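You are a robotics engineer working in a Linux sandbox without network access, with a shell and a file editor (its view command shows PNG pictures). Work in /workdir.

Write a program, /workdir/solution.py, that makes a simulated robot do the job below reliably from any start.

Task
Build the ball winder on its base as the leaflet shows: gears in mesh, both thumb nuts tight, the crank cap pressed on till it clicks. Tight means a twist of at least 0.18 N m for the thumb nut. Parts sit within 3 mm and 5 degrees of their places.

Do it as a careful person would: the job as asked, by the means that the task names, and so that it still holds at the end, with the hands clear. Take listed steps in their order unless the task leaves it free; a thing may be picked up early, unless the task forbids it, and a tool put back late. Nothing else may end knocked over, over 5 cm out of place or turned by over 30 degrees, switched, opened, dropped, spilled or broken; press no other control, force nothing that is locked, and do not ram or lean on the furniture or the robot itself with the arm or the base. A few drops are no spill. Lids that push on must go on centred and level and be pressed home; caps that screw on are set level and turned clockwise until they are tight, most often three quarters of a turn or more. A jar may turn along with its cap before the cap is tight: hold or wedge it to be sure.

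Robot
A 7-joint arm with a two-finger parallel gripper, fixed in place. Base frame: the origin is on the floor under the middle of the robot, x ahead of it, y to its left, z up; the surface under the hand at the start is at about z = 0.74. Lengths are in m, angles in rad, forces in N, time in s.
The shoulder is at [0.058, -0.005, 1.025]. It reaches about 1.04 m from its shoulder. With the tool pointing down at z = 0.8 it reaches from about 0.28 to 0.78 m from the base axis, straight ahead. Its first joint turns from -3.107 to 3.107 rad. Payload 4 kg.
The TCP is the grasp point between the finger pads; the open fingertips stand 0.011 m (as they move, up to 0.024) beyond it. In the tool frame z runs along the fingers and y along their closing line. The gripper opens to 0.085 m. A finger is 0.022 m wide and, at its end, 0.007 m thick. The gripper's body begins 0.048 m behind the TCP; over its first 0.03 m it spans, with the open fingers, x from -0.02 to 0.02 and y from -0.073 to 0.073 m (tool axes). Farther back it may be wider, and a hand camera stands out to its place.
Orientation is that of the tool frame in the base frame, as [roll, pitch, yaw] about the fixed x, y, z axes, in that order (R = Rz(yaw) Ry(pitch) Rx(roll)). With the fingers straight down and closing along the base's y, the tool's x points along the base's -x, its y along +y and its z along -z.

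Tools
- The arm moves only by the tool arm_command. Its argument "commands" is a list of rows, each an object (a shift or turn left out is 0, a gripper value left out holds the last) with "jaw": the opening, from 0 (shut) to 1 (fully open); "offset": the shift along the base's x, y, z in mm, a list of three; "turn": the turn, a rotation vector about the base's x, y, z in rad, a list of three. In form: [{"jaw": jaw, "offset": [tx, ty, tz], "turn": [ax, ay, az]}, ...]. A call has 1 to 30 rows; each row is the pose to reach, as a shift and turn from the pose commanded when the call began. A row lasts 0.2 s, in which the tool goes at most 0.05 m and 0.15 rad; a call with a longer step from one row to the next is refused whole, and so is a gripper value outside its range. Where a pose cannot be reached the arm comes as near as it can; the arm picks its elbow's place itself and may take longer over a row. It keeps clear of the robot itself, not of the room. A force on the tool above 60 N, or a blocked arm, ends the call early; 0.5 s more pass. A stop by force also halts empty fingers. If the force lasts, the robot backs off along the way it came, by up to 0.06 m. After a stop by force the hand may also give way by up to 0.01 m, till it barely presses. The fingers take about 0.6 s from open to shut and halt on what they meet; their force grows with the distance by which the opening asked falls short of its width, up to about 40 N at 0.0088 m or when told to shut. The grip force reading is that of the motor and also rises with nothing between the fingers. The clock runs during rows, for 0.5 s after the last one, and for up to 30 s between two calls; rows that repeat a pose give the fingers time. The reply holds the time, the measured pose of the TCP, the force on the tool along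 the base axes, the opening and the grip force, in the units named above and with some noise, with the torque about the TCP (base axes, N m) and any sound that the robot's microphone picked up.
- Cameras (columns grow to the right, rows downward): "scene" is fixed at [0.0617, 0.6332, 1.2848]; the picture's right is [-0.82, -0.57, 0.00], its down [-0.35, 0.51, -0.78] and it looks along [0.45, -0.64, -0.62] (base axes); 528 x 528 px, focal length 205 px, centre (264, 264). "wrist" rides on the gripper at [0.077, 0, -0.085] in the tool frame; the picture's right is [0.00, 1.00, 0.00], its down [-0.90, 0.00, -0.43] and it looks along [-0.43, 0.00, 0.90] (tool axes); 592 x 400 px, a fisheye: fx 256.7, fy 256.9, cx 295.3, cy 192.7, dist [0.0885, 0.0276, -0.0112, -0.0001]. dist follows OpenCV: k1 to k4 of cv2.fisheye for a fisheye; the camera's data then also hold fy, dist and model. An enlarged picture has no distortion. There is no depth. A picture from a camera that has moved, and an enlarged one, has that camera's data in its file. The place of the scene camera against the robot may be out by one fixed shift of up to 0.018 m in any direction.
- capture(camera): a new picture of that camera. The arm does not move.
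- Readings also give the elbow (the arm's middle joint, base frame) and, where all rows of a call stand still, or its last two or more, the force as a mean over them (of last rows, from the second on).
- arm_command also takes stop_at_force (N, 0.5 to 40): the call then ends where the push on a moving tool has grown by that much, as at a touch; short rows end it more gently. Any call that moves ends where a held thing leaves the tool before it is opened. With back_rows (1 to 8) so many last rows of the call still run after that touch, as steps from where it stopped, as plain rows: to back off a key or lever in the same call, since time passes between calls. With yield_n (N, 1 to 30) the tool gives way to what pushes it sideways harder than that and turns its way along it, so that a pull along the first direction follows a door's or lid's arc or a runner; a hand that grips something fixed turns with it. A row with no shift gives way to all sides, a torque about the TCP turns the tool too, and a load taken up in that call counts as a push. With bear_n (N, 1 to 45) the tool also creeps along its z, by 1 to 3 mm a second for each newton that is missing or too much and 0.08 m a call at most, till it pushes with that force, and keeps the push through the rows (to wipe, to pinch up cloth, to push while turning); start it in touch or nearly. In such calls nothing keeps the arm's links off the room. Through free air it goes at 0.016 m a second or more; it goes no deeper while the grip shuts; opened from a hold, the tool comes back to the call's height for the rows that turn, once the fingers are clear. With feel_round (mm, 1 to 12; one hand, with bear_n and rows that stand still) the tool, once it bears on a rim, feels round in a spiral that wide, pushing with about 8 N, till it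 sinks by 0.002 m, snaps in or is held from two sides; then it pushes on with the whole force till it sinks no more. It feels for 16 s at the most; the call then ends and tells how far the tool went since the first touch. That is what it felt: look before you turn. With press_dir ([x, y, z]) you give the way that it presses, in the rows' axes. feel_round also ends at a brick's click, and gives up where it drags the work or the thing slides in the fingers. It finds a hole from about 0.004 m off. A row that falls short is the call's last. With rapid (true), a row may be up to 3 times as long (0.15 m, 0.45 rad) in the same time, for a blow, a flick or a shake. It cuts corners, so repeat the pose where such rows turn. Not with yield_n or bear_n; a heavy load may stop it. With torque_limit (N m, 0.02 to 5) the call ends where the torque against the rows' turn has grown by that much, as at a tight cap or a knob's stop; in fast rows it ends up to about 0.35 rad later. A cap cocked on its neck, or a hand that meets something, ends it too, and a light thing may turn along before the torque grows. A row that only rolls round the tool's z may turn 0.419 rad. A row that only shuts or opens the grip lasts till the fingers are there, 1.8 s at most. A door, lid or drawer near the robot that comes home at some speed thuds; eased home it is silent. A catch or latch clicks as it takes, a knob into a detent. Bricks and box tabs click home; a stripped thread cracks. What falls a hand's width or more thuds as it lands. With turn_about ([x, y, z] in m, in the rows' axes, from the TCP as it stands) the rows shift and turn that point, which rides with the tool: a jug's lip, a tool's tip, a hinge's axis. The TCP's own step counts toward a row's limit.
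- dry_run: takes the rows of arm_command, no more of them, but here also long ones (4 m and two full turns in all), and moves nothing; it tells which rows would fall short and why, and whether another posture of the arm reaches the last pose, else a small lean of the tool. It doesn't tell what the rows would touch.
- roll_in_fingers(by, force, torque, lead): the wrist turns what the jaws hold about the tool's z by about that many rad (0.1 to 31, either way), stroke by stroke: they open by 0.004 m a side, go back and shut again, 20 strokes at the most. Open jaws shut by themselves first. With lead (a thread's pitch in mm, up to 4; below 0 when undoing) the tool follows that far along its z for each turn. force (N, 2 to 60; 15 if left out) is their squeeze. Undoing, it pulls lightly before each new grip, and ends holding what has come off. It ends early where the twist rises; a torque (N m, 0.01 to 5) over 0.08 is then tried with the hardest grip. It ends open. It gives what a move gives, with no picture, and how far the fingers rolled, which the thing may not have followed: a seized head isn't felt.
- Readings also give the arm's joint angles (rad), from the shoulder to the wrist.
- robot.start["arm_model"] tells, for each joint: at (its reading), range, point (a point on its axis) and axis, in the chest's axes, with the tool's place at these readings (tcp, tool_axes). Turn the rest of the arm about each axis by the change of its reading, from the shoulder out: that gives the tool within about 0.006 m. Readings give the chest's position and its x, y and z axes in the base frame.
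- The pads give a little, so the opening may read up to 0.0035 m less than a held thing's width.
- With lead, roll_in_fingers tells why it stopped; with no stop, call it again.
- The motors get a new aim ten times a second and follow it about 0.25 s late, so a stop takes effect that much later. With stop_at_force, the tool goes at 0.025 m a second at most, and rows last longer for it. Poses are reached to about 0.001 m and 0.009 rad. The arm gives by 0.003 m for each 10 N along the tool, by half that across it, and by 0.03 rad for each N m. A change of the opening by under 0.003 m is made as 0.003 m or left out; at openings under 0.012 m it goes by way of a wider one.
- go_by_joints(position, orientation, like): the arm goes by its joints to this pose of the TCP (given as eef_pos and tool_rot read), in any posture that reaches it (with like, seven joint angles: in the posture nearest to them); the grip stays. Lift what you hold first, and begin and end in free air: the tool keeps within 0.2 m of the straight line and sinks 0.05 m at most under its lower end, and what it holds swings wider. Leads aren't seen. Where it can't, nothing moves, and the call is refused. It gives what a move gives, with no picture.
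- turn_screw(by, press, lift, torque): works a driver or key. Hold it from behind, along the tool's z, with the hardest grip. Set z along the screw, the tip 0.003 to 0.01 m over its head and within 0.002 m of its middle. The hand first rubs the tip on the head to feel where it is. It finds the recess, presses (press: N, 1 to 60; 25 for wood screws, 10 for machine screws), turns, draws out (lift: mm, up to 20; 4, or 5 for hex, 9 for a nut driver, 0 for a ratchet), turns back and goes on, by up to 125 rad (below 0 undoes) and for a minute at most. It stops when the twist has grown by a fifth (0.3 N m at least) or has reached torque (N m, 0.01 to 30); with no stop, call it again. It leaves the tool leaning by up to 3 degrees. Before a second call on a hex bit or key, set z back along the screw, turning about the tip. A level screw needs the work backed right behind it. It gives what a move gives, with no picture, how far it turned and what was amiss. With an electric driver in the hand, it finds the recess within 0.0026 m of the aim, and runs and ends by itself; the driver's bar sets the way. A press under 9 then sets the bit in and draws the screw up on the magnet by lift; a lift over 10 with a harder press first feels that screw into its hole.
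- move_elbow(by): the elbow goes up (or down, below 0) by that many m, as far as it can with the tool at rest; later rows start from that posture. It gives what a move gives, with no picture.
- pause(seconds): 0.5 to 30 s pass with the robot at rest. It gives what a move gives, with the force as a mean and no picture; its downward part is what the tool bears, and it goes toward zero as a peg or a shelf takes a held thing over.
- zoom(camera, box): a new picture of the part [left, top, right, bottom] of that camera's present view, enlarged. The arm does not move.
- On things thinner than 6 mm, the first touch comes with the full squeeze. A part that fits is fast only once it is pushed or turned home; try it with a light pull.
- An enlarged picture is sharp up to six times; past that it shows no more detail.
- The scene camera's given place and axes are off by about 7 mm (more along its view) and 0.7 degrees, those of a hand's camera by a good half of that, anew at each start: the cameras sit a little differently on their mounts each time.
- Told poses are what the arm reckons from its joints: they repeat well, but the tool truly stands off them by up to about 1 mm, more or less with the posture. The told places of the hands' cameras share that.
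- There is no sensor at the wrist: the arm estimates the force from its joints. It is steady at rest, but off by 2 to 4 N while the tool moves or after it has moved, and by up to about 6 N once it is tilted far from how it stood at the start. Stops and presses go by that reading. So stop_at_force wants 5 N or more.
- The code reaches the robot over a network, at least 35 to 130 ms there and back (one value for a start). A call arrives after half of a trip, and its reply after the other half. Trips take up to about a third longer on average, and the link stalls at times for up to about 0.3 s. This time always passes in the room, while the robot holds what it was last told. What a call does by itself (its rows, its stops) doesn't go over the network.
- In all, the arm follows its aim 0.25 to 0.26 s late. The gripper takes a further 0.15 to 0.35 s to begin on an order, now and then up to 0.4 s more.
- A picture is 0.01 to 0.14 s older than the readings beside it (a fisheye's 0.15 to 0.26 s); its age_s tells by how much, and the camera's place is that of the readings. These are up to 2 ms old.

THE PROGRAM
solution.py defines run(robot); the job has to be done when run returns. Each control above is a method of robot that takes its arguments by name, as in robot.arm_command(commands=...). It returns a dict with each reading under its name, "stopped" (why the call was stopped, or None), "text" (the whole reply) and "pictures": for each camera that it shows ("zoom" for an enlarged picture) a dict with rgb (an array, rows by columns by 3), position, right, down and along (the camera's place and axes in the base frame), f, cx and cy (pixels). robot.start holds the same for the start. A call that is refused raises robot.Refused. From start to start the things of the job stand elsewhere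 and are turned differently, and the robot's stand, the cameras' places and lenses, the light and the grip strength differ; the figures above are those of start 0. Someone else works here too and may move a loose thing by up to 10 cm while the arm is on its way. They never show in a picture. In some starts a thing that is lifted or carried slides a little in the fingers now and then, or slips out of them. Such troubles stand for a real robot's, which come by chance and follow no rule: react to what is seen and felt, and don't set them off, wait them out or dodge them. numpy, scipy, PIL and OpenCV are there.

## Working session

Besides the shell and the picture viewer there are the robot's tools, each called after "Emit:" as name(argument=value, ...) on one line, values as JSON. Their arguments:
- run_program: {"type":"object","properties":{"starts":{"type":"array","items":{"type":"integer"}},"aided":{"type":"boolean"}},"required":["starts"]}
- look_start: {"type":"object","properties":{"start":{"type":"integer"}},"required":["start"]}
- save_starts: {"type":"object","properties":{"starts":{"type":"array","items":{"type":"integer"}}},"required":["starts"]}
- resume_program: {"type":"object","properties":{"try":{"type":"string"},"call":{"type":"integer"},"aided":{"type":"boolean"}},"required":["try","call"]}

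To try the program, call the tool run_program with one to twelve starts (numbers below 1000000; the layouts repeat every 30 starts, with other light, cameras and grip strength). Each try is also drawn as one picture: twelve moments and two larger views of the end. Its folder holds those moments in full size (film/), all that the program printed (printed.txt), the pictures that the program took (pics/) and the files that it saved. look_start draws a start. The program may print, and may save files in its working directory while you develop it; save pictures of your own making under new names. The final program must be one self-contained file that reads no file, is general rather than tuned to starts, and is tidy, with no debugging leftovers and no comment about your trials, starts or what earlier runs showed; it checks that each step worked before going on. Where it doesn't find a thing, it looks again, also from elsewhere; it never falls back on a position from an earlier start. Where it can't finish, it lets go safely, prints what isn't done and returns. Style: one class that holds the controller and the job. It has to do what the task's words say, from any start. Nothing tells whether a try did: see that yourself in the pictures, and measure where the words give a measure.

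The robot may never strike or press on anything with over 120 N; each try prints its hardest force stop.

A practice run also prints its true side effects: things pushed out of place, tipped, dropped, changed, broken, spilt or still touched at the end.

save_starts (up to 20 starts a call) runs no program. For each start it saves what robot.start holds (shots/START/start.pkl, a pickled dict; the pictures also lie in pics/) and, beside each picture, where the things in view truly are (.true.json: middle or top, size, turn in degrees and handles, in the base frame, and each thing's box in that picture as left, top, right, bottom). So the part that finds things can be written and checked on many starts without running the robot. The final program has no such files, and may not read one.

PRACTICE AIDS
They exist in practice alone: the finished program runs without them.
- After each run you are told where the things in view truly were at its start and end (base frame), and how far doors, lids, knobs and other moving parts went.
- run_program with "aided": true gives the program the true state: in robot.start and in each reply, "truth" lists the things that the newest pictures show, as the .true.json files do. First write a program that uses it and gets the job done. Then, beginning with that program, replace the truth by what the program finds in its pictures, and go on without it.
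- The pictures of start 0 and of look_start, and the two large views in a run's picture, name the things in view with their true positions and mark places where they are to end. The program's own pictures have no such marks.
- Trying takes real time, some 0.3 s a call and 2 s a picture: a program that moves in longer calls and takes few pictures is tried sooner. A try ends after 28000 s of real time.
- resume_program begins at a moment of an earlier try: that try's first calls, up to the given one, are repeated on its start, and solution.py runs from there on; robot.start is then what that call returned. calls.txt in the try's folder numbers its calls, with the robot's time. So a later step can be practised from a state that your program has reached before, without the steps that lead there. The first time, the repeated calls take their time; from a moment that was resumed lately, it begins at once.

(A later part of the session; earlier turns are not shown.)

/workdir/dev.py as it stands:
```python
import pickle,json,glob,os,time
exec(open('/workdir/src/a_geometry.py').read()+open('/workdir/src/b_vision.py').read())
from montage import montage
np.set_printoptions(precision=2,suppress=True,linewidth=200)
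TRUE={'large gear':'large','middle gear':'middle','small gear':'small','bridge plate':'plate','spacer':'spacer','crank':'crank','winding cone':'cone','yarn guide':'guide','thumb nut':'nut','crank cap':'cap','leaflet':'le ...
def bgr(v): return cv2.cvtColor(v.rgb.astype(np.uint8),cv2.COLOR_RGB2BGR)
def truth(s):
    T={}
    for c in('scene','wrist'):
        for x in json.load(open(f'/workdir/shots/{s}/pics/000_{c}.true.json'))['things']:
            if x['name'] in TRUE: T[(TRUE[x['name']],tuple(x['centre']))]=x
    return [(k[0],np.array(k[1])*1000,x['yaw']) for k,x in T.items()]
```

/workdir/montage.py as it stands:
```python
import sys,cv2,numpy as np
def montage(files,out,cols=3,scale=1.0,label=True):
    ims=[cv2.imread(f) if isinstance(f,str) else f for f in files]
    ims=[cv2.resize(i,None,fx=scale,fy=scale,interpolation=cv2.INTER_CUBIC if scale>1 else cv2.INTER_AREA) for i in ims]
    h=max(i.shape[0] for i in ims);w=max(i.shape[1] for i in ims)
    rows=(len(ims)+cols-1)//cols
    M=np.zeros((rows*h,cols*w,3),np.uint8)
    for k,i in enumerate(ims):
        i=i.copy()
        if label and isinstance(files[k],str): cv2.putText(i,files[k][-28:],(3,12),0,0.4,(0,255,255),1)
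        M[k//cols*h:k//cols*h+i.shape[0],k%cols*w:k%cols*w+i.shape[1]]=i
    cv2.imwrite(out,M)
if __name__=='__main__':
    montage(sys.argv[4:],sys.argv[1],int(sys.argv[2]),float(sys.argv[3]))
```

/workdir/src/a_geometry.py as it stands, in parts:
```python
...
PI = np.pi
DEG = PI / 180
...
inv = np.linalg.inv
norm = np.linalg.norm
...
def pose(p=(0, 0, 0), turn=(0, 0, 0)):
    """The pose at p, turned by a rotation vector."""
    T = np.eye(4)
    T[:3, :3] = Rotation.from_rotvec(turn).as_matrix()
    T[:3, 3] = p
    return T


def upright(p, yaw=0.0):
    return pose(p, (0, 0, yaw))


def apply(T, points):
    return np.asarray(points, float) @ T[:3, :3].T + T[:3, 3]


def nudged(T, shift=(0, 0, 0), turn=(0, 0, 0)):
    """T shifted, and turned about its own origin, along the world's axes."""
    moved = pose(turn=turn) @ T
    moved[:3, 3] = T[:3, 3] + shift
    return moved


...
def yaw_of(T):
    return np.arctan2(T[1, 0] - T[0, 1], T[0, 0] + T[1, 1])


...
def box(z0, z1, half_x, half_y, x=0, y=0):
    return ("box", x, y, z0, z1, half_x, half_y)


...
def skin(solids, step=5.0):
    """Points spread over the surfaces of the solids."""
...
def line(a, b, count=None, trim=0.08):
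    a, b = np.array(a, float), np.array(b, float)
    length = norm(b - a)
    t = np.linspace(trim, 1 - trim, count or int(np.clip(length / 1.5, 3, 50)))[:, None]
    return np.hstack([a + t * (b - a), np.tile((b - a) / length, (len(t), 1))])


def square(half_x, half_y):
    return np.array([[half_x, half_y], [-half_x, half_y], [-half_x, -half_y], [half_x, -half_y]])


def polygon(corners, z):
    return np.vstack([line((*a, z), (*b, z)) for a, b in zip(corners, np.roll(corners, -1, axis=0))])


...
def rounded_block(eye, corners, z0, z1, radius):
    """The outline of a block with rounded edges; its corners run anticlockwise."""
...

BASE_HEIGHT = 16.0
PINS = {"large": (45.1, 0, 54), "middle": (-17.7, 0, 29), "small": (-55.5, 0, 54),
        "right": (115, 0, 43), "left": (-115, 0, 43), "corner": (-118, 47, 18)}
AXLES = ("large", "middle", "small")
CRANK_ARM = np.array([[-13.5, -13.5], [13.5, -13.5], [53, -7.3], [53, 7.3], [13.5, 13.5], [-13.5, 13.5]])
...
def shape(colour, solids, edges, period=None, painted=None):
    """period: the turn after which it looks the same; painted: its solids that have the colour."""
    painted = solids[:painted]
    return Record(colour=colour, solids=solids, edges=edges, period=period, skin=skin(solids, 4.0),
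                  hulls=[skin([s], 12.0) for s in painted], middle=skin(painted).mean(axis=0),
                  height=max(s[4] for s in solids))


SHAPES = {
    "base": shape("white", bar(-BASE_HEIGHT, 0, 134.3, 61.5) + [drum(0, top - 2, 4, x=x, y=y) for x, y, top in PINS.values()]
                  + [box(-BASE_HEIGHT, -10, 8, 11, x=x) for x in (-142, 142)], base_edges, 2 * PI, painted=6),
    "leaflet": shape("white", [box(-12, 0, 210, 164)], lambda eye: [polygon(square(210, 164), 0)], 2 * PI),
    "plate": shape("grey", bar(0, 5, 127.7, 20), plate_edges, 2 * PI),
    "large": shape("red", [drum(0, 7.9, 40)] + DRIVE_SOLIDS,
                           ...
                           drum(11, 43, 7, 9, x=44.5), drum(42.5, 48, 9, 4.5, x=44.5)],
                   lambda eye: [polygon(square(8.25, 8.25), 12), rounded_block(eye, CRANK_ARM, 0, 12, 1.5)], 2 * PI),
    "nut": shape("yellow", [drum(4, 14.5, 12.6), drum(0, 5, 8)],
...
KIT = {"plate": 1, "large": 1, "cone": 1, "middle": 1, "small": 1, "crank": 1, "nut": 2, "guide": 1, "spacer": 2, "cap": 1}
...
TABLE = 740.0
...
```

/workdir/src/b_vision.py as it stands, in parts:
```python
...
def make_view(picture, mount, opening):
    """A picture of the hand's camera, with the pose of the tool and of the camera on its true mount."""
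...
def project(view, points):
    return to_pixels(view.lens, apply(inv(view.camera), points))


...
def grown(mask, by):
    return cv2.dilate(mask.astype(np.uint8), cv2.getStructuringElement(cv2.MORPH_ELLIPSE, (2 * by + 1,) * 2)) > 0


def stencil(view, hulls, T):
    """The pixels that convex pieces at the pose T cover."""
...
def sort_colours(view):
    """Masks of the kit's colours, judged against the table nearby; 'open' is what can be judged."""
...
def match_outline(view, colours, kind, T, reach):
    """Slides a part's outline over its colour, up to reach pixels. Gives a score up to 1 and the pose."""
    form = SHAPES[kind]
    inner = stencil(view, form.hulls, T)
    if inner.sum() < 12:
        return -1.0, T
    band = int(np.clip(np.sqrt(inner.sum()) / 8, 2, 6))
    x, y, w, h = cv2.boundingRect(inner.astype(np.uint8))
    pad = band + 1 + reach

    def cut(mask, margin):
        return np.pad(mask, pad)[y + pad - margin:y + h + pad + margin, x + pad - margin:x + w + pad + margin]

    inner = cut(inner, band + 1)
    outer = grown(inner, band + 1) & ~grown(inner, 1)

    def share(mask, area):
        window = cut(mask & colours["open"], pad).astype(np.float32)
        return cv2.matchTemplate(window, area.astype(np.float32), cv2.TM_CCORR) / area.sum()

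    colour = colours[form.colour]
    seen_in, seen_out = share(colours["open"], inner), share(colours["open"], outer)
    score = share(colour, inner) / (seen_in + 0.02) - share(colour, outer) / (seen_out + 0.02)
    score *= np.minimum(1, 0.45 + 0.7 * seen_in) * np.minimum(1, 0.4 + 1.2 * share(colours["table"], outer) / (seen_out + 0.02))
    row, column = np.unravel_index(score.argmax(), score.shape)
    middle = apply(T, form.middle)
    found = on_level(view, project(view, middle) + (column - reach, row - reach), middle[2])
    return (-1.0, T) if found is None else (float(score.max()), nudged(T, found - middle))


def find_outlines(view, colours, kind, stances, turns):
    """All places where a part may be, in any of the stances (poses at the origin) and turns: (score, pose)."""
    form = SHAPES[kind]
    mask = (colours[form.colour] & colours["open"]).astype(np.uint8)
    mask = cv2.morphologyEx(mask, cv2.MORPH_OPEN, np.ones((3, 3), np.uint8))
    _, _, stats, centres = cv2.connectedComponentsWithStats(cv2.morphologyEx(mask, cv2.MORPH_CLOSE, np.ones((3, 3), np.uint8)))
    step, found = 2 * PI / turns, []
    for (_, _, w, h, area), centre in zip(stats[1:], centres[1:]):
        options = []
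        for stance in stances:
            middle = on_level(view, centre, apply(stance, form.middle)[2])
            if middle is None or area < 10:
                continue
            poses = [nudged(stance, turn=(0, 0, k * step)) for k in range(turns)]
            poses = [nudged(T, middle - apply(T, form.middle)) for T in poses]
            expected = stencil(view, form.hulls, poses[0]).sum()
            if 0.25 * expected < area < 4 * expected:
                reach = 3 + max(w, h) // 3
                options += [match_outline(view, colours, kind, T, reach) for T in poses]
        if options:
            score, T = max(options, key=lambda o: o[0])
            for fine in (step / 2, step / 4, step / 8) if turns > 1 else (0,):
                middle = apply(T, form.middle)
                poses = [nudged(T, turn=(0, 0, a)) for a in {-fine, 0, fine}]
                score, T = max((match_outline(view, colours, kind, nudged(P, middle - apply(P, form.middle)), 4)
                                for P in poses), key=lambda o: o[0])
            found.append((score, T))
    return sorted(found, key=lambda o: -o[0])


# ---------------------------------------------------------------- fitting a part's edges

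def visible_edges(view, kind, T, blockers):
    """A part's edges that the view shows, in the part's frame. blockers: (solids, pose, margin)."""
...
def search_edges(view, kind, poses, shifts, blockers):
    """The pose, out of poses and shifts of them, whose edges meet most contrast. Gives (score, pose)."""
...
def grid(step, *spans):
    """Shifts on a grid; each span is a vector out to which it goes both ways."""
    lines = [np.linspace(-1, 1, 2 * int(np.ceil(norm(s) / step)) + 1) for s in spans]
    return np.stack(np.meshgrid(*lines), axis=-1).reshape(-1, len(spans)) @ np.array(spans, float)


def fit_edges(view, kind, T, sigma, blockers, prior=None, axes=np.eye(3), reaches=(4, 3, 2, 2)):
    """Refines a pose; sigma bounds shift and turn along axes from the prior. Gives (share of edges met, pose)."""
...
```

Emit:
run_program(starts=[1,2,3,6,8,9,12,13,19,26], aided=true)

```text
start 1: the program ran to its end; ended at 64 s after 29 calls; force stops 0; side effects: none; picture: runs/010_start1/film.png
truly, at the start (base frame, m): large gear middle [0.61, 0.438, 0.76], turned 107.0 degrees; middle gear middle [0.476, 0.372, 0.75], turned 72.0 degrees; small gear middle [0.465, 0.225, 0.76], turned -11.0 degrees; bridge plate middle [0.737, 0.355, 0.754], turned -86.0 degrees; spacer middle [0.508, 0.073, 0.752], turned -99.0 degrees; spacer middle [0.498, 0.115, 0.752], turned -40.0 degrees; crank middle [0.542, -0.173, 0.764], turned 2.0 degrees; winding cone middle [0.733, 0.049, 0.784], turned 70.0 degrees; yarn guide middle [0.751, -0.158, 0.791], turned -119.0 degrees; thumb nut middle [0.766, 0.155, 0.747], turned 116.0 degrees; crank cap middle [0.399, -0.079, 0.748], turned 151.0 degrees
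truly, at the end (base frame, m): large gear middle [0.61, 0.438, 0.76], turned 107.0 degrees; middle gear middle [0.476, 0.372, 0.75], turned 72.0 degrees; small gear middle [0.465, 0.225, 0.76], turned -11.0 degrees; bridge plate middle [0.737, 0.355, 0.754], turned -86.0 degrees; spacer middle [0.508, 0.073, 0.752], turned -99.0 degrees; spacer middle [0.498, 0.115, 0.752], turned -40.0 degrees; crank middle [0.542, -0.173, 0.764], turned 2.0 degrees; winding cone middle [0.733, 0.049, 0.784], turned 70.0 degrees; yarn guide middle [0.751, -0.158, 0.791], turned -119.0 degrees; thumb nut middle [0.756, -0.247, 0.747], turned 150.0 degrees; thumb nut middle [0.766, 0.155, 0.747], turned 116.0 degrees; crank cap middle [0.399, -0.079, 0.748], turned 151.0 degrees
guess 0 0.8695334391588257 [635.09 149.92 756.  ] 1.5707963267948963
0.89 0.9 0.81 0.84 0.76 0.89 mount 0.8407534246575342 [ 2.99 -1.5  -3.41] [ 0.34 -3.   -5.47] [634.44 149.84 755.95] -1.570381436397337
cpu 12 calls 29 time 63.5

start 2: the program ran to its end; ended at 61 s after 29 calls; force stops 0; side effects: none; picture: runs/010_start2/film.png
truly, at the start (base frame, m): large gear middle [0.546, -0.054, 0.76], turned 55.0 degrees; middle gear middle [0.652, -0.155, 0.75], turned 171.0 degrees; small gear middle [0.496, -0.24, 0.76], turned -77.0 degrees; bridge plate middle [0.745, -0.25, 0.754], turned -107.0 degrees; spacer middle [0.406, -0.626, 0.752], turned 59.0 degrees; spacer middle [0.323, -0.473, 0.752], turned 96.0 degrees; crank middle [0.605, -0.486, 0.764], turned 19.0 degrees; winding cone middle [0.464, -0.578, 0.784], turned -166.0 degrees; yarn guide middle [0.211, -0.684, 0.791], turned -99.0 degrees; thumb nut middle [0.23, -0.583, 0.747], turned 108.0 degrees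; thumb nut middle [0.197, -0.795, 0.747], turned -158.0 degrees; crank cap middle [0.349, -0.612, 0.748], turned -21.0 degrees
truly, at the end (base frame, m): large gear middle [0.546, -0.054, 0.76], turned 55.0 degrees; middle gear middle [0.652, -0.155, 0.75], turned 171.0 degrees; small gear middle [0.496, -0.24, 0.76], turned -77.0 degrees; bridge plate middle [0.745, -0.25, 0.754], turned -107.0 degrees; spacer middle [0.406, -0.626, 0.752], turned 59.0 degrees; spacer middle [0.323, -0.473, 0.752], turned 96.0 degrees; crank middle [0.605, -0.486, 0.764], turned 19.0 degrees; winding cone middle [0.464, -0.578, 0.784], turned -166.0 degrees; yarn guide middle [0.211, -0.684, 0.791], turned -99.0 degrees; thumb nut middle [0.23, -0.583, 0.747], turned 108.0 degrees; thumb nut middle [0.197, -0.795, 0.747], turned -158.0 degrees; crank cap middle [0.349, -0.612, 0.748], turned -21.0 degrees
guess 0 0.8518173859686644 [ 490.66 -416.45  756.  ] 0.7853981633974483
0.91 0.74 0.83 0.81 0.69 0.88 mount 0.7945486518171161 [-1.28 -1.37  5.06] [-10.02  -2.8    9.1 ] [ 484.39 -413.36  756.05] -2.356058848762701
cpu 11 calls 29 time 60.7

start 3: the program ran to its end; ended at 61 s after 29 calls; force stops 0; side effects: none; picture: runs/010_start3/film.png
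truly, at the start (base frame, m): large gear middle [0.441, 0.216, 0.76], turned -108.0 degrees; middle gear middle [0.54, 0.448, 0.75], turned 178.0 degrees; small gear middle [0.613, 0.344, 0.76], turned 28.0 degrees; bridge plate middle [0.76, 0.34, 0.754], turned -90.0 degrees; spacer middle [0.919, -0.136, 0.752], turned 43.0 degrees; spacer middle [0.704, -0.28, 0.752], turned 21.0 degrees; crank middle [0.521, -0.226, 0.764], turned 69.0 degrees; winding cone middle [0.532, 0.056, 0.784], turned 122.0 degrees; yarn guide middle [0.766, -0.207, 0.791], turned -59.0 degrees; thumb nut middle [0.689, -0.194, 0.747], turned -101.0 degrees; thumb nut middle [0.583, -0.127, 0.747], turned 178.0 degrees; crank cap middle [0.344, -0.111, 0.748], turned 121.0 degrees; leaflet middle [0.907, 0.133, 0.873], turned -91.0 degrees
truly, at the end (base frame, m): large gear middle [0.441, 0.216, 0.76], turned -108.0 degrees; middle gear middle [0.54, 0.448, 0.75], turned 178.0 degrees; small gear middle [0.613, 0.344, 0.76], turned 28.0 degrees; bridge plate middle [0.76, 0.34, 0.754], turned -90.0 degrees; spacer middle [0.919, -0.136, 0.752], turned 43.0 degrees; spacer middle [0.704, -0.28, 0.752], turned 21.0 degrees; crank middle [0.521, -0.226, 0.764], turned 69.0 degrees; winding cone middle [0.532, 0.056, 0.784], turned 122.0 degrees; yarn guide middle [0.766, -0.207, 0.791], turned -59.0 degrees; thumb nut middle [0.689, -0.194, 0.747], turned -101.0 degrees; thumb nut middle [0.583, -0.127, 0.747], turned 178.0 degrees; crank cap middle [0.344, -0.111, 0.748], turned 121.0 degrees
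guess 0 0.8831613673165644 [639.92 100.97 756.  ] 1.5707963267948963
0.87 0.87 0.79 0.83 0.77 0.8 mount 0.8153087851551174 [-1.13 -2.53 -2.57] [-1.7  -4.64 -6.88] [634.4  101.29 755.98] -1.5682635437344992
cpu 13 calls 29 time 61.1

start 6: the program ran to its end; ended at 59 s after 29 calls; force stops 0; side effects: none; picture: runs/010_start6/film.png
truly, at the start (base frame, m): large gear middle [0.558, 0.463, 0.76], turned -86.0 degrees; middle gear middle [0.448, 0.331, 0.75], turned -163.0 degrees; small gear middle [0.475, 0.176, 0.76], turned 15.0 degrees; bridge plate middle [0.679, 0.361, 0.754], turned -85.0 degrees; spacer middle [0.765, -0.018, 0.752], turned 50.0 degrees; spacer middle [0.843, -0.295, 0.752], turned -144.0 degrees; crank middle [0.527, -0.094, 0.764], turned 130.0 degrees; winding cone middle [0.793, -0.371, 0.784], turned 106.0 degrees; yarn guide middle [0.572, -0.249, 0.791], turned -75.0 degrees; thumb nut middle [0.5, 0.081, 0.747], turned -30.0 degrees; thumb nut middle [0.565, -0.303, 0.747], turned 26.0 degrees; crank cap middle [0.503, -0.204, 0.748], turned -74.0 degrees
truly, at the end (base frame, m): large gear middle [0.558, 0.463, 0.76], turned -86.0 degrees; middle gear middle [0.448, 0.331, 0.75], turned -163.0 degrees; small gear middle [0.475, 0.176, 0.76], turned 15.0 degrees; bridge plate middle [0.679, 0.361, 0.754], turned -85.0 degrees; spacer middle [0.765, -0.018, 0.752], turned 50.0 degrees; spacer middle [0.843, -0.295, 0.752], turned -144.0 degrees; crank middle [0.527, -0.094, 0.764], turned 130.0 degrees; winding cone middle [0.793, -0.371, 0.784], turned 106.0 degrees; yarn guide middle [0.572, -0.249, 0.791], turned -75.0 degrees; thumb nut middle [0.5, 0.081, 0.747], turned -30.0 degrees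; thumb nut middle [0.565, -0.303, 0.747], turned 26.0 degrees; crank cap middle [0.503, -0.204, 0.748], turned -74.0 degrees; plate rest middle [0.679, 0.361, 0.746], turned -85.0 degrees
guess 0 0.9002336091609161 [631.44  54.26 756.  ] 1.5707963267948963
0.87 0.86 0.75 0.86 0.69 0.81 mount 0.8086580086580086 [ 2.21  1.78 -3.95] [1.53 6.96 0.17] [634.66  49.48 755.95] -1.5704864283801372
cpu 11 calls 29 time 59.4

start 8: the program ran to its end; ended at 61 s after 29 calls; force stops 0; side effects: none; picture: runs/010_start8/film.png
truly, at the start (base frame, m): large gear middle [0.514, 0.423, 0.76], turned 0.0 degrees; middle gear middle [0.548, 0.568, 0.75], turned -25.0 degrees; small gear middle [0.632, 0.628, 0.76], turned -30.0 degrees; bridge plate middle [0.691, 0.431, 0.754], turned -86.0 degrees; spacer middle [0.485, 0.135, 0.752], turned -65.0 degrees; spacer middle [0.666, 0.089, 0.752], turned 30.0 degrees; crank middle [0.652, -0.222, 0.764], turned 101.0 degrees; winding cone middle [0.459, -0.255, 0.784], turned -13.0 degrees; yarn guide middle [0.64, -0.073, 0.791], turned -113.0 degrees; thumb nut middle [0.541, -0.133, 0.747], turned 91.0 degrees; thumb nut middle [0.589, -0.116, 0.747], turned 120.0 degrees; crank cap middle [0.657, 0.022, 0.748], turned 178.0 degrees
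truly, at the end (base frame, m): large gear middle [0.514, 0.423, 0.76], turned 0.0 degrees; middle gear middle [0.548, 0.568, 0.75], turned -25.0 degrees; small gear middle [0.632, 0.628, 0.76], turned -30.0 degrees; bridge plate middle [0.691, 0.431, 0.754], turned -86.0 degrees; spacer middle [0.485, 0.135, 0.752], turned -65.0 degrees; spacer middle [0.666, 0.089, 0.752], turned 30.0 degrees; crank middle [0.652, -0.222, 0.764], turned 101.0 degrees; winding cone middle [0.459, -0.255, 0.784], turned -13.0 degrees; yarn guide middle [0.64, -0.073, 0.791], turned -113.0 degrees; thumb nut middle [0.541, -0.133, 0.747], turned 91.0 degrees; thumb nut middle [0.589, -0.116, 0.747], turned 120.0 degrees; crank cap middle [0.657, 0.022, 0.748], turned 178.0 degrees
guess 0 0.9217273531799928 [584.02 196.78 756.  ] 1.5489797111449672
0.89 0.9 0.83 0.88 0.9 0.88 mount 0.8314165497896213 [ 2.25 -0.77 -1.8 ] [10.81  0.44 -6.15] [585.13 199.12 755.99] -1.5726352547107834
cpu 13 calls 29 time 61.0

start 9: the program ran to its end; ended at 62 s after 29 calls; force stops 0; side effects: none; picture: runs/010_start9/film.png
truly, at the start (base frame, m): large gear middle [0.468, 0.173, 0.76], turned -12.0 degrees; middle gear middle [0.446, 0.493, 0.75], turned 67.0 degrees; small gear middle [0.774, 0.466, 0.76], turned -120.0 degrees; bridge plate middle [0.612, 0.467, 0.754], turned -116.0 degrees; spacer middle [0.483, 0.053, 0.752], turned -107.0 degrees; spacer middle [0.451, -0.092, 0.752], turned 143.0 degrees; crank middle [0.801, -0.126, 0.764], turned 154.0 degrees; winding cone middle [0.414, -0.239, 0.784], turned 162.0 degrees; yarn guide middle [0.613, -0.229, 0.791], turned -84.0 degrees; thumb nut middle [0.477, -0.01, 0.747], turned -132.0 degrees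; thumb nut middle [0.537, -0.069, 0.747], turned 127.0 degrees; crank cap middle [0.65, -0.116, 0.748], turned 130.0 degrees
truly, at the end (base frame, m): large gear middle [0.468, 0.173, 0.76], turned -12.0 degrees; middle gear middle [0.446, 0.493, 0.75], turned 67.0 degrees; small gear middle [0.774, 0.466, 0.76], turned -120.0 degrees; bridge plate middle [0.612, 0.467, 0.754], turned -116.0 degrees; spacer middle [0.483, 0.053, 0.752], turned -107.0 degrees; spacer middle [0.451, -0.092, 0.752], turned 143.0 degrees; crank middle [0.801, -0.126, 0.764], turned 154.0 degrees; winding cone middle [0.414, -0.239, 0.784], turned 162.0 degrees; yarn guide middle [0.613, -0.229, 0.791], turned -84.0 degrees; thumb nut middle [0.477, -0.01, 0.747], turned -132.0 degrees; thumb nut middle [0.537, -0.069, 0.747], turned 127.0 degrees; crank cap middle [0.65, -0.116, 0.748], turned 130.0 degrees
guess 0 0.913020148416609 [583.25 152.21 756.  ] 1.5707963267948963
0.89 0.53 0.63 0.9 0.55 0.84 mount 0.8536029621190544 [-1.42 -1.18 -4.72] [-2.09  7.    6.41] [584.73 150.75 755.96] -1.57180656536741
cpu 12 calls 29 time 62.2

start 12: the program ran to its end; ended at 61 s after 29 calls; force stops 0; side effects: none; picture: runs/010_start12/film.png
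truly, at the start (base frame, m): large gear middle [0.472, -0.071, 0.76], turned 65.0 degrees; middle gear middle [0.346, 0.099, 0.75], turned 20.0 degrees; small gear middle [0.579, 0.203, 0.76], turned 47.0 degrees; bridge plate middle [0.69, 0.188, 0.754], turned -88.0 degrees; spacer middle [0.836, -0.442, 0.752], turned -155.0 degrees; spacer middle [0.646, -0.411, 0.752], turned -3.0 degrees; crank middle [0.499, -0.411, 0.764], turned -159.0 degrees; winding cone middle [0.684, -0.015, 0.784], turned 88.0 degrees; yarn guide middle [0.686, -0.467, 0.791], turned -84.0 degrees; thumb nut middle [0.54, -0.528, 0.747], turned 172.0 degrees; thumb nut middle [0.643, -0.54, 0.747], turned -168.0 degrees; crank cap middle [0.746, -0.174, 0.748], turned 122.0 degrees
truly, at the end (base frame, m): large gear middle [0.472, -0.071, 0.76], turned 65.0 degrees; middle gear middle [0.346, 0.099, 0.75], turned 20.0 degrees; small gear middle [0.579, 0.203, 0.76], turned 47.0 degrees; bridge plate middle [0.69, 0.188, 0.754], turned -88.0 degrees; spacer middle [0.836, -0.442, 0.752], turned -155.0 degrees; spacer middle [0.646, -0.411, 0.752], turned -3.0 degrees; crank middle [0.499, -0.411, 0.764], turned -159.0 degrees; winding cone middle [0.684, -0.015, 0.784], turned 88.0 degrees; yarn guide middle [0.686, -0.467, 0.791], turned -84.0 degrees; thumb nut middle [0.54, -0.528, 0.747], turned 172.0 degrees; thumb nut middle [0.643, -0.54, 0.747], turned -168.0 degrees; crank cap middle [0.746, -0.174, 0.748], turned 122.0 degrees; plate rest middle [0.69, 0.188, 0.746], turned -88.0 degrees
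guess 0 0.8952973215121911 [ 590.09 -104.1   756.  ] 1.5707963267948963
0.86 0.86 0.77 0.84 0.83 0.89 mount 0.7895953757225433 [-2.79 -3.83 -1.5 ] [ 1.83 -3.9  -6.36] [ 585.53 -100.44  755.97] -1.5713156794624772
cpu 13 calls 29 time 61.0

start 13: the program ran to its end; ended at 59 s after 29 calls; force stops 0; side effects: none; picture: runs/010_start13/film.png
truly, at the start (base frame, m): large gear middle [0.49, 0.46, 0.76], turned 39.0 degrees; middle gear middle [0.374, 0.279, 0.75], turned -135.0 degrees; small gear middle [0.623, 0.623, 0.76], turned -12.0 degrees; bridge plate middle [0.733, 0.453, 0.754], turned -101.0 degrees; spacer middle [0.557, -0.184, 0.752], turned -126.0 degrees; spacer middle [0.456, -0.095, 0.752], turned -85.0 degrees; crank middle [0.546, -0.277, 0.764], turned -48.0 degrees; winding cone middle [0.723, -0.237, 0.784], turned 141.0 degrees; yarn guide middle [0.64, -0.242, 0.791], turned -54.0 degrees; thumb nut middle [0.529, 0.041, 0.747], turned 91.0 degrees; thumb nut middle [0.589, -0.074, 0.747], turned -64.0 degrees; crank cap middle [0.575, 0.001, 0.748], turned 29.0 degrees
truly, at the end (base frame, m): large gear middle [0.49, 0.46, 0.76], turned 39.0 degrees; middle gear middle [0.374, 0.279, 0.75], turned -135.0 degrees; small gear middle [0.623, 0.623, 0.76], turned -12.0 degrees; bridge plate middle [0.733, 0.453, 0.754], turned -101.0 degrees; spacer middle [0.557, -0.184, 0.752], turned -126.0 degrees; spacer middle [0.456, -0.095, 0.752], turned -85.0 degrees; crank middle [0.546, -0.277, 0.764], turned -48.0 degrees; winding cone middle [0.723, -0.237, 0.784], turned 141.0 degrees; yarn guide middle [0.64, -0.242, 0.791], turned -54.0 degrees; thumb nut middle [0.529, 0.041, 0.747], turned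 91.0 degrees; thumb nut middle [0.589, -0.074, 0.747], turned -64.0 degrees; crank cap middle [0.575, 0.001, 0.748], turned 29.0 degrees
guess 0 0.9142967762257689 [635.56 153.26 756.  ] 1.5707963267948963
0.91 0.91 0.85 0.88 0.84 0.86 mount 0.8467090069284064 [-2.23  1.18 -2.78] [-3.07  7.75 -3.3 ] [634.98 151.01 755.96] -1.5670157581417996
cpu 11 calls 29 time 58.5

start 19: the program ran to its end; ended at 61 s after 29 calls; force stops 0; side effects: none; picture: runs/010_start19/film.png
truly, at the start (base frame, m): large gear middle [0.515, 0.023, 0.76], turned -83.0 degrees; middle gear middle [0.536, 0.281, 0.75], turned 100.0 degrees; small gear middle [0.498, 0.178, 0.76], turned 83.0 degrees; bridge plate middle [0.697, 0.189, 0.754], turned -62.0 degrees; spacer middle [0.785, -0.064, 0.752], turned 53.0 degrees; spacer middle [0.568, -0.491, 0.752], turned 110.0 degrees; crank middle [0.735, -0.179, 0.764], turned 178.0 degrees; winding cone middle [0.495, -0.214, 0.784], turned -56.0 degrees; yarn guide middle [0.743, -0.292, 0.791], turned -85.0 degrees; thumb nut middle [0.618, -0.366, 0.747], turned 156.0 degrees; thumb nut middle [0.51, -0.121, 0.747], turned -147.0 degrees; crank cap middle [0.884, -0.478, 0.748], turned -124.0 degrees; plate rest middle [0.697, 0.189, 0.746], turned -62.0 degrees
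truly, at the end (base frame, m): large gear middle [0.515, 0.023, 0.76], turned -83.0 degrees; middle gear middle [0.536, 0.281, 0.75], turned 100.0 degrees; small gear middle [0.498, 0.178, 0.76], turned 83.0 degrees; bridge plate middle [0.697, 0.189, 0.754], turned -62.0 degrees; spacer middle [0.785, -0.064, 0.752], turned 53.0 degrees; spacer middle [0.568, -0.491, 0.752], turned 110.0 degrees; crank middle [0.735, -0.179, 0.764], turned 178.0 degrees; winding cone middle [0.495, -0.214, 0.784], turned -56.0 degrees; yarn guide middle [0.743, -0.292, 0.791], turned -85.0 degrees; thumb nut middle [0.618, -0.366, 0.747], turned 156.0 degrees; thumb nut middle [0.51, -0.121, 0.747], turned -147.0 degrees; crank cap middle [0.884, -0.478, 0.748], turned -124.0 degrees; plate rest middle [0.697, 0.189, 0.746], turned -62.0 degrees
guess 0 0.9526703935510615 [638.36 -48.09 756.  ] 1.5707963267948963
0.86 0.9 0.8 0.85 0.79 0.87 mount 0.8173104850421145 [-1.41 -0.49 -0.78] [-1.3  -2.62 -3.74] [635.45 -49.21 755.99] -1.5714752853807317
cpu 12 calls 29 time 60.5

start 26: the program ran to its end; ended at 61 s after 29 calls; force stops 0; side effects: none; picture: runs/010_start26/film.png
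truly, at the start (base frame, m): large gear middle [0.544, 0.305, 0.76], turned -113.0 degrees; middle gear middle [0.415, 0.086, 0.75], turned -17.0 degrees; small gear middle [0.575, 0.522, 0.76], turned -43.0 degrees; bridge plate middle [0.753, 0.388, 0.754], turned -82.0 degrees; spacer middle [0.703, -0.145, 0.752], turned -111.0 degrees; spacer middle [0.648, -0.115, 0.752], turned 40.0 degrees; crank middle [0.577, -0.357, 0.764], turned -9.0 degrees; winding cone middle [0.557, -0.119, 0.784], turned 13.0 degrees; yarn guide middle [0.765, -0.165, 0.791], turned -85.0 degrees; thumb nut middle [0.722, 0.005, 0.747], turned 61.0 degrees; thumb nut middle [0.549, 0.113, 0.747], turned -46.0 degrees; crank cap middle [0.515, -0.001, 0.748], turned -167.0 degrees
truly, at the end (base frame, m): large gear middle [0.544, 0.305, 0.76], turned -113.0 degrees; middle gear middle [0.415, 0.086, 0.75], turned -17.0 degrees; small gear middle [0.575, 0.522, 0.76], turned -43.0 degrees; bridge plate middle [0.753, 0.388, 0.754], turned -82.0 degrees; spacer middle [0.703, -0.145, 0.752], turned -111.0 degrees; spacer middle [0.648, -0.115, 0.752], turned 40.0 degrees; crank middle [0.577, -0.357, 0.764], turned -9.0 degrees; winding cone middle [0.557, -0.119, 0.784], turned 13.0 degrees; yarn guide middle [0.765, -0.165, 0.791], turned -85.0 degrees; thumb nut middle [0.722, 0.005, 0.747], turned 61.0 degrees; thumb nut middle [0.549, 0.113, 0.747], turned -46.0 degrees; crank cap middle [0.515, -0.001, 0.748], turned -167.0 degrees
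guess 0 0.9315676123163864 [640.54  99.27 756.  ] 1.5707963267948963
0.87 0.51 0.78 0.83 0.52 0.8 mount 0.8161187081757346 [-3.15 -3.42 -4.14] [-2.08 -5.21 -3.6 ] [635.43 100.59 755.97] -1.5703776949497308
cpu 12 calls 29 time 61.0
```

```bash
cd /workdir && cat >> dev.py <<'EOF'
def load(run):
    log,notes=pickle.load(open(f'/workdir/runs/{run}/log.pkl','rb'))
    for r in log:
        for p in (r['pictures'] or {}).values(): p['rgb']=cv2.imdecode(p['rgb'],1)
    return log,notes
def vw(r,mount): return make_view(list(r['pictures'].values())[0],mount,r['opening'])
def truths(log):
    T={}
    for r in log:
        t=r.get('truth') or []
        if isinstance(t,dict): t=[x for v in t.values() if isinstance(v,list) for x in v]
        for x in t:
            if x['name'] in TRUE: T[(TRUE[x['name']],tuple(x['centre']))]=x
    return [(k[0],np.array(k[1])*1000,x['yaw']) for k,x in T.items()]
def draw(im,v,kind,T,col=(0,255,255),blockers=[]):
    e=visible_edges(v,kind,T,blockers)
    for p in project(v,apply(T,e[:,:3])): cv2.circle(im,(int(p[0]*8+0.5),int(p[1]*8+0.5)),4,col,-1,shift=3)
    return im
EOF
cat > t1.py <<'EOF'
exec(open('dev.py').read())
log,n=load('010_start3')
caps=[r for r in log if r['name']=='capture']
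print(str(caps[-1]['truth'])[:300])
montage([bgr(vw(r,n['mount'])) for r in caps[-6:]],'/tmp/m.png',3,0.85)
for s in (1,2,3,6,8,9,12,13,19,26):
    log,n=load(f'010_start{s}')
    for k,c,y in truths(log):
        if k=='leaflet': print(s,apply(inv(n['base']),c),y)
EOF
python t1.py
```

```text
[{'name': 'large gear', 'centre': [0.441, 0.216, 0.76], 'size': [0.084, 0.084, 0.041], 'yaw': -108.0, 'tilt': 0, 'foot_top_z': [0.74, 0.781]}, {'name': 'middle gear', 'centre': [0.54, 0.448, 0.75], 'size': [0.049, 0.049, 0.021], 'yaw': 178.0, 'tilt': 0, 'foot_top_z': [0.74, 0.761]}, {'name': 'small 
1 [ -4.04 297.57 117.05] -90.0
2 [-38.83 283.02 116.95] -135.0
3 [-31.02 272.67 117.02] -91.0
6 [-12.43 291.34 117.05] -90.0
8 [ -1.43 298.87 117.01] -90.0
9 [-23.53 282.24 117.04] -87.0
12 [  8.4  293.47 117.03] -90.0
13 [  2.14 299.01 117.04] -90.0
19 [ -9.41 288.54 117.01] -91.0
26 [-19.29 280.58 117.03] -92.0
```

View /tmp/m.png

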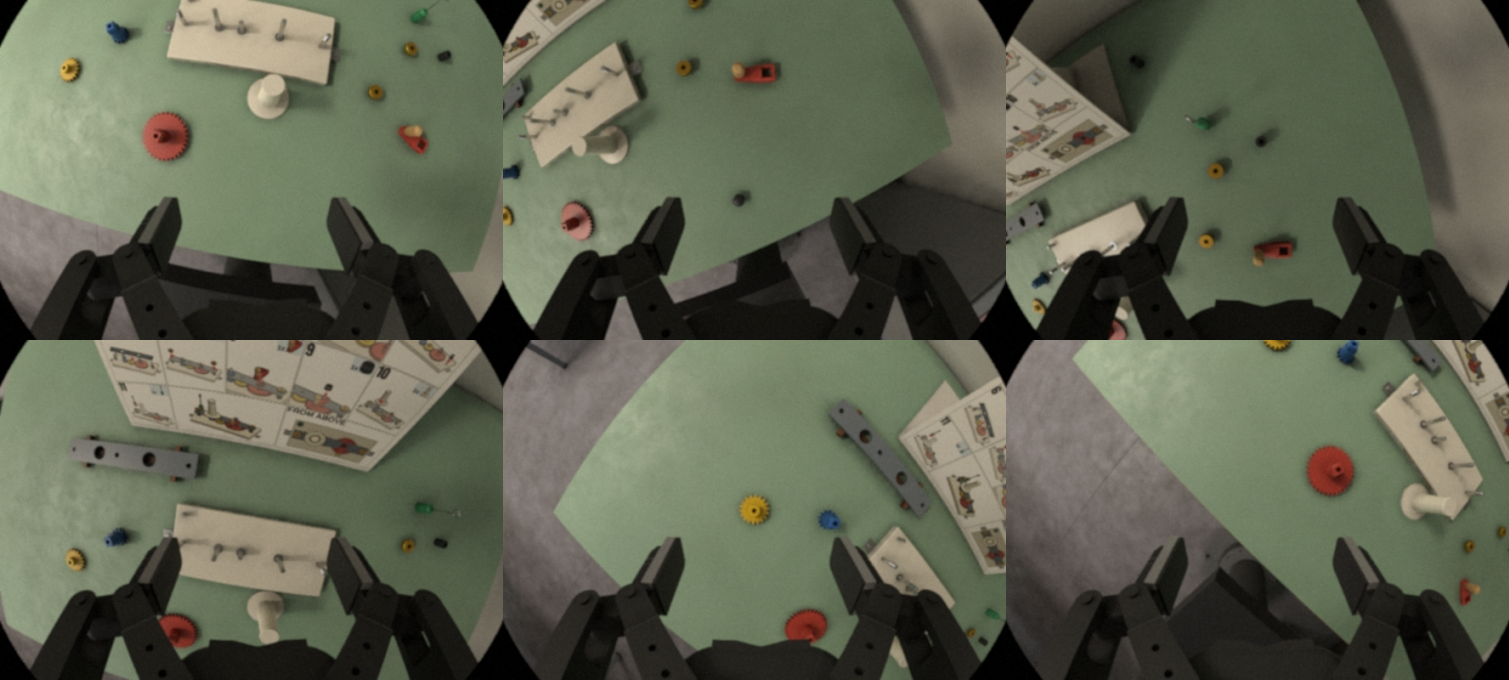

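```bash
cd /workdir && python - <<'EOF'
a=open('src/a_geometry.py').read()
a=a.replace('''    "leaflet": shape("white", [box(-12, 0, 210, 164)], lambda eye: [polygon(square(210, 164), 0)], 2 * PI),
''','''    "leaflet": leaflet_shape(),
    "rest": shape("brown", [box(0, 12, 6, 26, x=x) for x in (-88, 88)], None),
''')
a=a.replace('''SHAPES = {''','''def leaflet_shape(half_width=210, half_depth=96.5, height=262):
    """The leaflet's stand: a wedge, with the sheet on its slope."""
    def slope(x, t):
        return (x * half_width, t * half_depth, (t + 1) / 2 * height + 3)

    cells = [[slope(x + dx, t + dt) for dx in (0, 0.25) for dt in (0, 0.5)]
             for x in np.arange(-1, 1, 0.25) for t in np.arange(-1, 1, 0.5)]
    sheet = np.array([slope(x, t) for x in np.linspace(-1, 1, 54) for t in np.linspace(-1, 1, 42)])
    edges = [line(slope(-1, -1), slope(1, -1))] + [line(slope(x, -1), slope(x, 0.6), 25) for x in (-1, 1)]
    return Record(solids=[], edges=lambda eye: edges, skin=np.vstack([sheet, sheet[abs(sheet[:, 0]) > 200] * (1, 1, 0.02)]),
                  hulls=[np.vstack([cell, np.array(cell) * (1, 1, 0)]) for cell in cells])


SHAPES = {''')
open('src/a_geometry.py','w').write(a)
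EOF
cat > t1.py <<'EOF'
exec(open('dev.py').read())
ims=[]
for s in (1,2,3,6,8,9,12,13,19,26):
    log,n=load(f'010_start{s}')
    caps=[r for r in log if r['name']=='capture']
    v=vw(caps[-3],n['mount']); t0=time.time()
    G=n['base']@pose((0,290,-BASE_HEIGHT))
    sc,T=search_edges(v,'leaflet',[nudged(G,turn=(0,0,a*DEG)) for a in np.arange(-8,8.1,1)],grid(2.5,(60,0,0),(0,60,0)),[])
    q,T=fit_edges(v,'leaflet',T,[5,5,0,0,0,0.02],[])
    for k,c,y in truths(log):
        if k=='leaflet': print(s,round(sc,2),round(q,2),apply(inv(T),c),round(yaw_of(T)/DEG-y,1),round(time.time()-t0,1))
    if s in (2,9): ims.append(draw(bgr(v),v,'leaflet',T))
montage(ims,'/tmp/m.png',2)
EOF
python t1.py
```

```text
1 0.46 0.73 [-15.41   0.73 133.05] -0.2 0.3
2 0.47 0.77 [ -9.35  -0.29 132.95] 0.2 0.2
3 0.46 0.73 [-10.43   0.3  133.02] -0.0 0.3
6 0.45 0.7 [-14.23  -0.16 133.05] -0.4 0.3
8 0.47 0.77 [-18.69   0.16 133.01] -0.2 0.2
9 0.46 0.75 [-17.28   0.42 133.04] 0.1 0.3
12 0.43 0.67 [-14.56  -0.44 133.03] -0.2 0.3
13 0.47 0.78 [ -6.47  -0.44 133.04] 0.2 0.3
19 0.46 0.74 [-11.01  -0.66 133.01] -0.1 0.2
26 0.46 0.77 [-12.94  -0.33 133.03] 0.1 0.3
```

View /tmp/m.png

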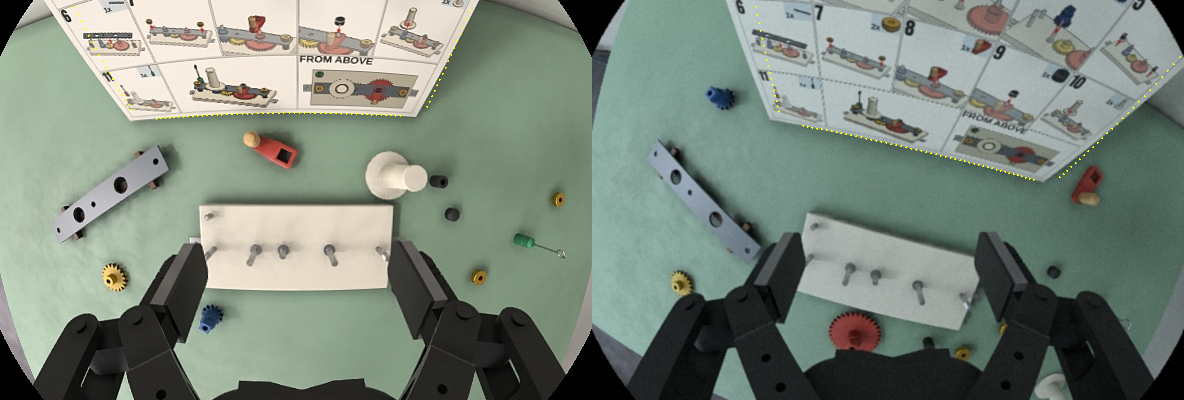

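```bash
cd /workdir && cat > t1.py <<'EOF'
exec(open('dev.py').read())
for s in (2,9,13):
    log,n=load(f'010_start{s}')
    caps=[r for r in log if r['name']=='capture']
    v=vw(caps[-3],n['mount'])
    c,y=[(c,y) for k,c,y in truths(log) if k=='leaflet'][0]
    G=upright((*c[:2],740),y*DEG); res=[]
    for d in range(50,100,4):
        SHAPES['leaflet']=leaflet_shape(half_depth=d)
        G2=G@pose((0,d-96.5,0))
        sc,T=search_edges(v,'leaflet',[nudged(G2,turn=(0,0,a*DEG)) for a in (-.5,0,.5)],grid(1,(3,0,0),(0,3,0)),[])
        res.append((d,round(sc,2)))
    print(res)
EOF
python t1.py
```

```text
[(50, 0.4), (54, 0.41), (58, 0.42), (62, 0.45), (66, 0.49), (70, 0.57), (74, 0.61), (78, 0.54), (82, 0.53), (86, 0.51), (90, 0.49), (94, 0.49), (98, 0.47)]
[(50, 0.39), (54, 0.4), (58, 0.41), (62, 0.41), (66, 0.46), (70, 0.55), (74, 0.6), (78, 0.53), (82, 0.47), (86, 0.46), (90, 0.44), (94, 0.44), (98, 0.42)]
[(50, 0.43), (54, 0.44), (58, 0.45), (62, 0.49), (66, 0.53), (70, 0.6), (74, 0.6), (78, 0.56), (82, 0.53), (86, 0.49), (90, 0.49), (94, 0.48), (98, 0.47)]
```

```bash
cd /workdir && python - <<'EOF'
a=open('src/a_geometry.py').read()
i=a.index('def leaflet_shape'); j=a.index('SHAPES = {')
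a=a[:i]+'''def leaflet_shape():
    """The leaflet on its stand, from the middle of its lower edge: a wedge with a foot behind."""
    def slope(x, t):
        return np.array([210 * x, 146 * t, 3 + 262 * t])

    cells = [np.array([slope(x + dx, t + dt) for dx in (0, 0.25) for dt in (0, 0.25)])
             for x in np.arange(-1, 1, 0.25) for t in np.arange(0, 1, 0.25)]
    sheet = np.array([slope(x, t) for x in np.linspace(-1, 1, 54) for t in np.linspace(0, 1, 40)])
    foot = (1, 1.32, 0.02)
    edges = [line(slope(-1, 0), slope(1, 0))] + [line(slope(x, 0), slope(x, 0.8), 25) for x in (-1, 1)]
    return Record(solids=[], edges=lambda eye: edges, skin=np.vstack([sheet, sheet[abs(sheet[:, 0]) > 200] * foot]),
                  hulls=[np.vstack([cell, cell * foot]) for cell in cells])


'''+a[j:]
a=a.replace('''    return Record(colour=colour, solids=solids, edges=edges, period=period, skin=skin(solids, 4.0),
                  hulls=[skin([s], 12.0) for s in painted], middle=skin(painted).mean(axis=0),
                  height=max(s[4] for s in solids))''','''    hulls = [skin([s], 12.0) for s in solids]
    return Record(colour=colour, solids=solids, edges=edges, period=period, skin=skin(solids, 4.0), hulls=hulls,
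                  painted=hulls[:painted], middle=skin(solids[:painted]).mean(axis=0), height=max(s[4] for s in solids))''').replace("    painted = solids[:painted]\n","")
a=a.replace('''rounded_block(eye, CRANK_ARM, 0, 12, 1.5)], 2 * PI),''','''rounded_block(eye, CRANK_ARM, 0, 12, 1.5)], 2 * PI,
                   painted=3),''')
open('src/a_geometry.py','w').write(a)
b=open('src/b_vision.py').read()
b=b.replace("inner = stencil(view, form.hulls, T)\n","inner = stencil(view, form.painted, T)\n").replace("stencil(view, form.hulls, poses[0])","stencil(view, form.painted, poses[0])")
b=b.replace('''# ---------------------------------------------------------------- fitting a part's edges''','''def find_parts(view, known, kinds):
    """The loose parts that a view shows outside the known things, and the pixels that could be judged."""
    colours = sort_colours(view)
    for thing in known:
        colours["open"] &= ~grown(stencil(view, SHAPES[thing.kind].hulls, thing.pose), 2)
    judged, found = colours["open"].copy(), []
    for group in (["plate"], ["cone"], ["large", "crank"], ["middle", "nut"], ["small"], ["guide"], ["spacer", "cap"]):
        options = []
        for kind in set(group) & set(kinds):
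            stance = pose((0, 0, TABLE + (REST_HEIGHT if kind == "plate" else 0)))
            turns = 36 if kind == "plate" else 16 if kind == "crank" else 1
            options += [(score, kind, T) for score, T in find_outlines(view, colours, kind, [stance], turns)]
        taken = np.zeros_like(judged)
        for score, kind, T in sorted(options, key=lambda o: -o[0]):
            cover = stencil(view, SHAPES[kind].hulls, T)
            if score > 0.35 and (cover & taken).sum() < 0.4 * cover.sum():
                found.append(Record(kind=kind, pose=T, score=score))
                taken |= grown(cover | (kind == "plate") & stencil(view, SHAPES["rest"].hulls, T @ pose((0, 0, -REST_HEIGHT))), 2)
        colours["open"] &= ~taken
    return found, judged


# ---------------------------------------------------------------- fitting a part's edges''')
open('src/b_vision.py','w').write(b)
a=open('src/a_geometry.py').read()
a=a.replace("BASE_HEIGHT = 16.0\n","BASE_HEIGHT = 16.0\nREST_HEIGHT = 12.0\n").replace("box(0, 12, 6, 26, x=x)","box(0, REST_HEIGHT, 6, 26, x=x)")
open('src/a_geometry.py','w').write(a)
EOF
cat > t_sur.py <<'EOF'
exec(open('dev.py').read())
import sys
for s in (1,2,3,6,8,9,12,13,19,26):
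    log,n=load(f'010_start{s}')
    caps=[r for r in log if r['name']=='capture'][-6:]
    V=[vw(r,n['mount']) for r in caps]; v=V[3]
    G=n['base']@pose((0,190,-BASE_HEIGHT))
    sc,T=search_edges(v,'leaflet',[nudged(G,turn=(0,0,a*DEG)) for a in np.arange(-8,8.1,1)],grid(2.5,(60,0,0),(0,60,0)),[])
    known=[Record(kind='base',pose=n['base']),Record(kind='leaflet',pose=T)]
    tr=[t for t in truths(log) if t[0]!='leaflet']; hit=[[] for t in tr]; fp=[]; t0=time.time()
    for i,v in enumerate(V):
        for f in find_parts(v,known,KIT)[0]:
            c=apply(f.pose,(20,0,0)) if f.kind=='crank' else f.pose[:3,3]
            d=[norm(c[:2]-t[1][:2]) for t in tr]; j=np.argmin(d)
            if d[j]<15 and (f.kind==tr[j][0] or {f.kind,tr[j][0]}=={'cap','spacer'}): hit[j].append((round(f.score,2),round(d[j]),f.kind==tr[j][0]))
            else: fp.append(f'{i}:{f.kind}:{f.score:.2f}@{tr[j][0]}{d[j]:.0f}')
    print(s,round(sc,2),len(tr),round(time.time()-t0,1),' '.join(f"{t[0]}:{len(h)}/{max(h)[0]}/{max(h)[1]}{'' if max(h)[2] else '!'}" if h else t[0]+':MISS' for t,h in zip(tr,hit)),'FP',fp)
EOF
python t_sur.py
```

```text
1 0.58 12 4.3 large:4/0.95/1 middle:4/0.93/2 small:3/0.89/1 plate:3/0.76/3 spacer:3/0.74/5! spacer:3/0.78/4! crank:4/0.82/1 cone:6/0.96/1 guide:3/0.83/0 nut:5/0.9/1 cap:1/0.54/3 nut:2/0.92/1 FP ['1:crank:0.84@large16', '2:cone:0.38@plate92']
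2 0.55 12 4.1 large:2/0.94/1 middle:4/0.96/1 small:5/0.9/0 plate:2/0.77/2 spacer:4/0.93/5 spacer:3/0.85/1 crank:5/0.84/7 cone:5/0.97/1 guide:3/0.9/0 nut:4/0.93/3 nut:3/0.92/2 cap:5/0.75/4 FP ['0:crank:0.50@large5', '1:crank:0.81@large23', '3:cone:0.39@plate84', '3:nut:0.65@middle13']
3 0.55 12 3.8 large:2/0.95/2 middle:5/0.96/1 small:5/0.93/1 plate:2/0.78/3 spacer:1/0.76/5! spacer:3/0.73/6! crank:3/0.79/1 cone:2/0.92/2 guide:3/0.81/2 nut:5/0.95/3 nut:4/0.89/2 cap:1/0.54/3 FP ['1:crank:0.45@large6']
6 0.58 12 4.4 large:5/0.96/0 middle:3/0.96/2 small:3/0.9/2 plate:2/0.74/3 spacer:5/0.77/9! spacer:2/0.78/8! crank:4/0.86/0 cone:3/0.97/1 guide:4/0.88/1 nut:3/0.93/0 nut:4/0.91/1 cap:4/0.73/1 FP ['1:nut:0.61@middle13', '3:cone:0.50@plate17', '5:plate:0.56@plate34']
8 0.59 12 4.5 large:5/0.93/1 middle:3/0.92/2 small:2/0.88/1 plate:3/0.75/2 spacer:3/0.79/4! spacer:4/0.88/4 crank:3/0.76/2 cone:2/0.97/1 guide:4/0.87/1 nut:3/0.91/1 nut:4/0.88/1 cap:3/0.75/1 FP ['2:cone:0.47@plate95']
9 0.58 12 2.9 large:3/0.95/1 middle:4/0.96/1 small:2/0.88/2 plate:2/0.76/3 spacer:3/0.77/4! spacer:2/0.83/2! crank:3/0.82/2 cone:2/0.96/3 guide:3/0.86/3 nut:3/0.93/2 nut:3/0.92/2 cap:4/0.78/2 FP ['5:plate:0.51@plate38']
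12 0.57 12 2.6 large:3/0.96/1 middle:1/0.94/1 small:4/0.88/2 plate:4/0.81/4 spacer:2/0.8/7! spacer:3/0.78/8! crank:4/0.83/1 cone:5/0.96/2 guide:3/0.95/5 nut:3/0.89/1 nut:3/0.9/2 cap:4/0.61/2! FP ['3:cone:0.52@plate16']
13 0.6 12 1.9 large:3/0.95/2 middle:2/0.95/1 small:3/0.88/2 plate:1/0.76/2 spacer:3/0.82/7! spacer:2/0.82/4! crank:3/0.84/3 cone:3/0.98/2 guide:4/0.85/2 nut:3/0.9/2 nut:4/0.9/2 cap:4/0.82/1 FP ['1:crank:0.81@large19', '3:cone:0.48@plate14', '3:crank:0.59@large28']
19 0.6 12 3.0 large:3/0.95/1 middle:4/0.95/2 small:4/0.9/2 plate:5/0.81/6 spacer:5/0.78/3 spacer:3/0.74/8! crank:5/0.83/2 cone:4/0.98/2 guide:2/0.86/1 nut:5/0.98/5 nut:3/0.92/1 cap:2/0.68/2 FP []
26 0.58 12 2.3 large:4/0.94/0 middle:3/0.88/3 small:3/0.84/2 plate:2/0.78/2 spacer:5/0.78/4! spacer:3/0.79/4! crank:3/0.92/3 cone:4/0.98/2 guide:3/0.9/2 nut:5/0.95/1 nut:3/0.92/1 cap:3/0.61/3 FP ['2:plate:0.66@plate17']
```

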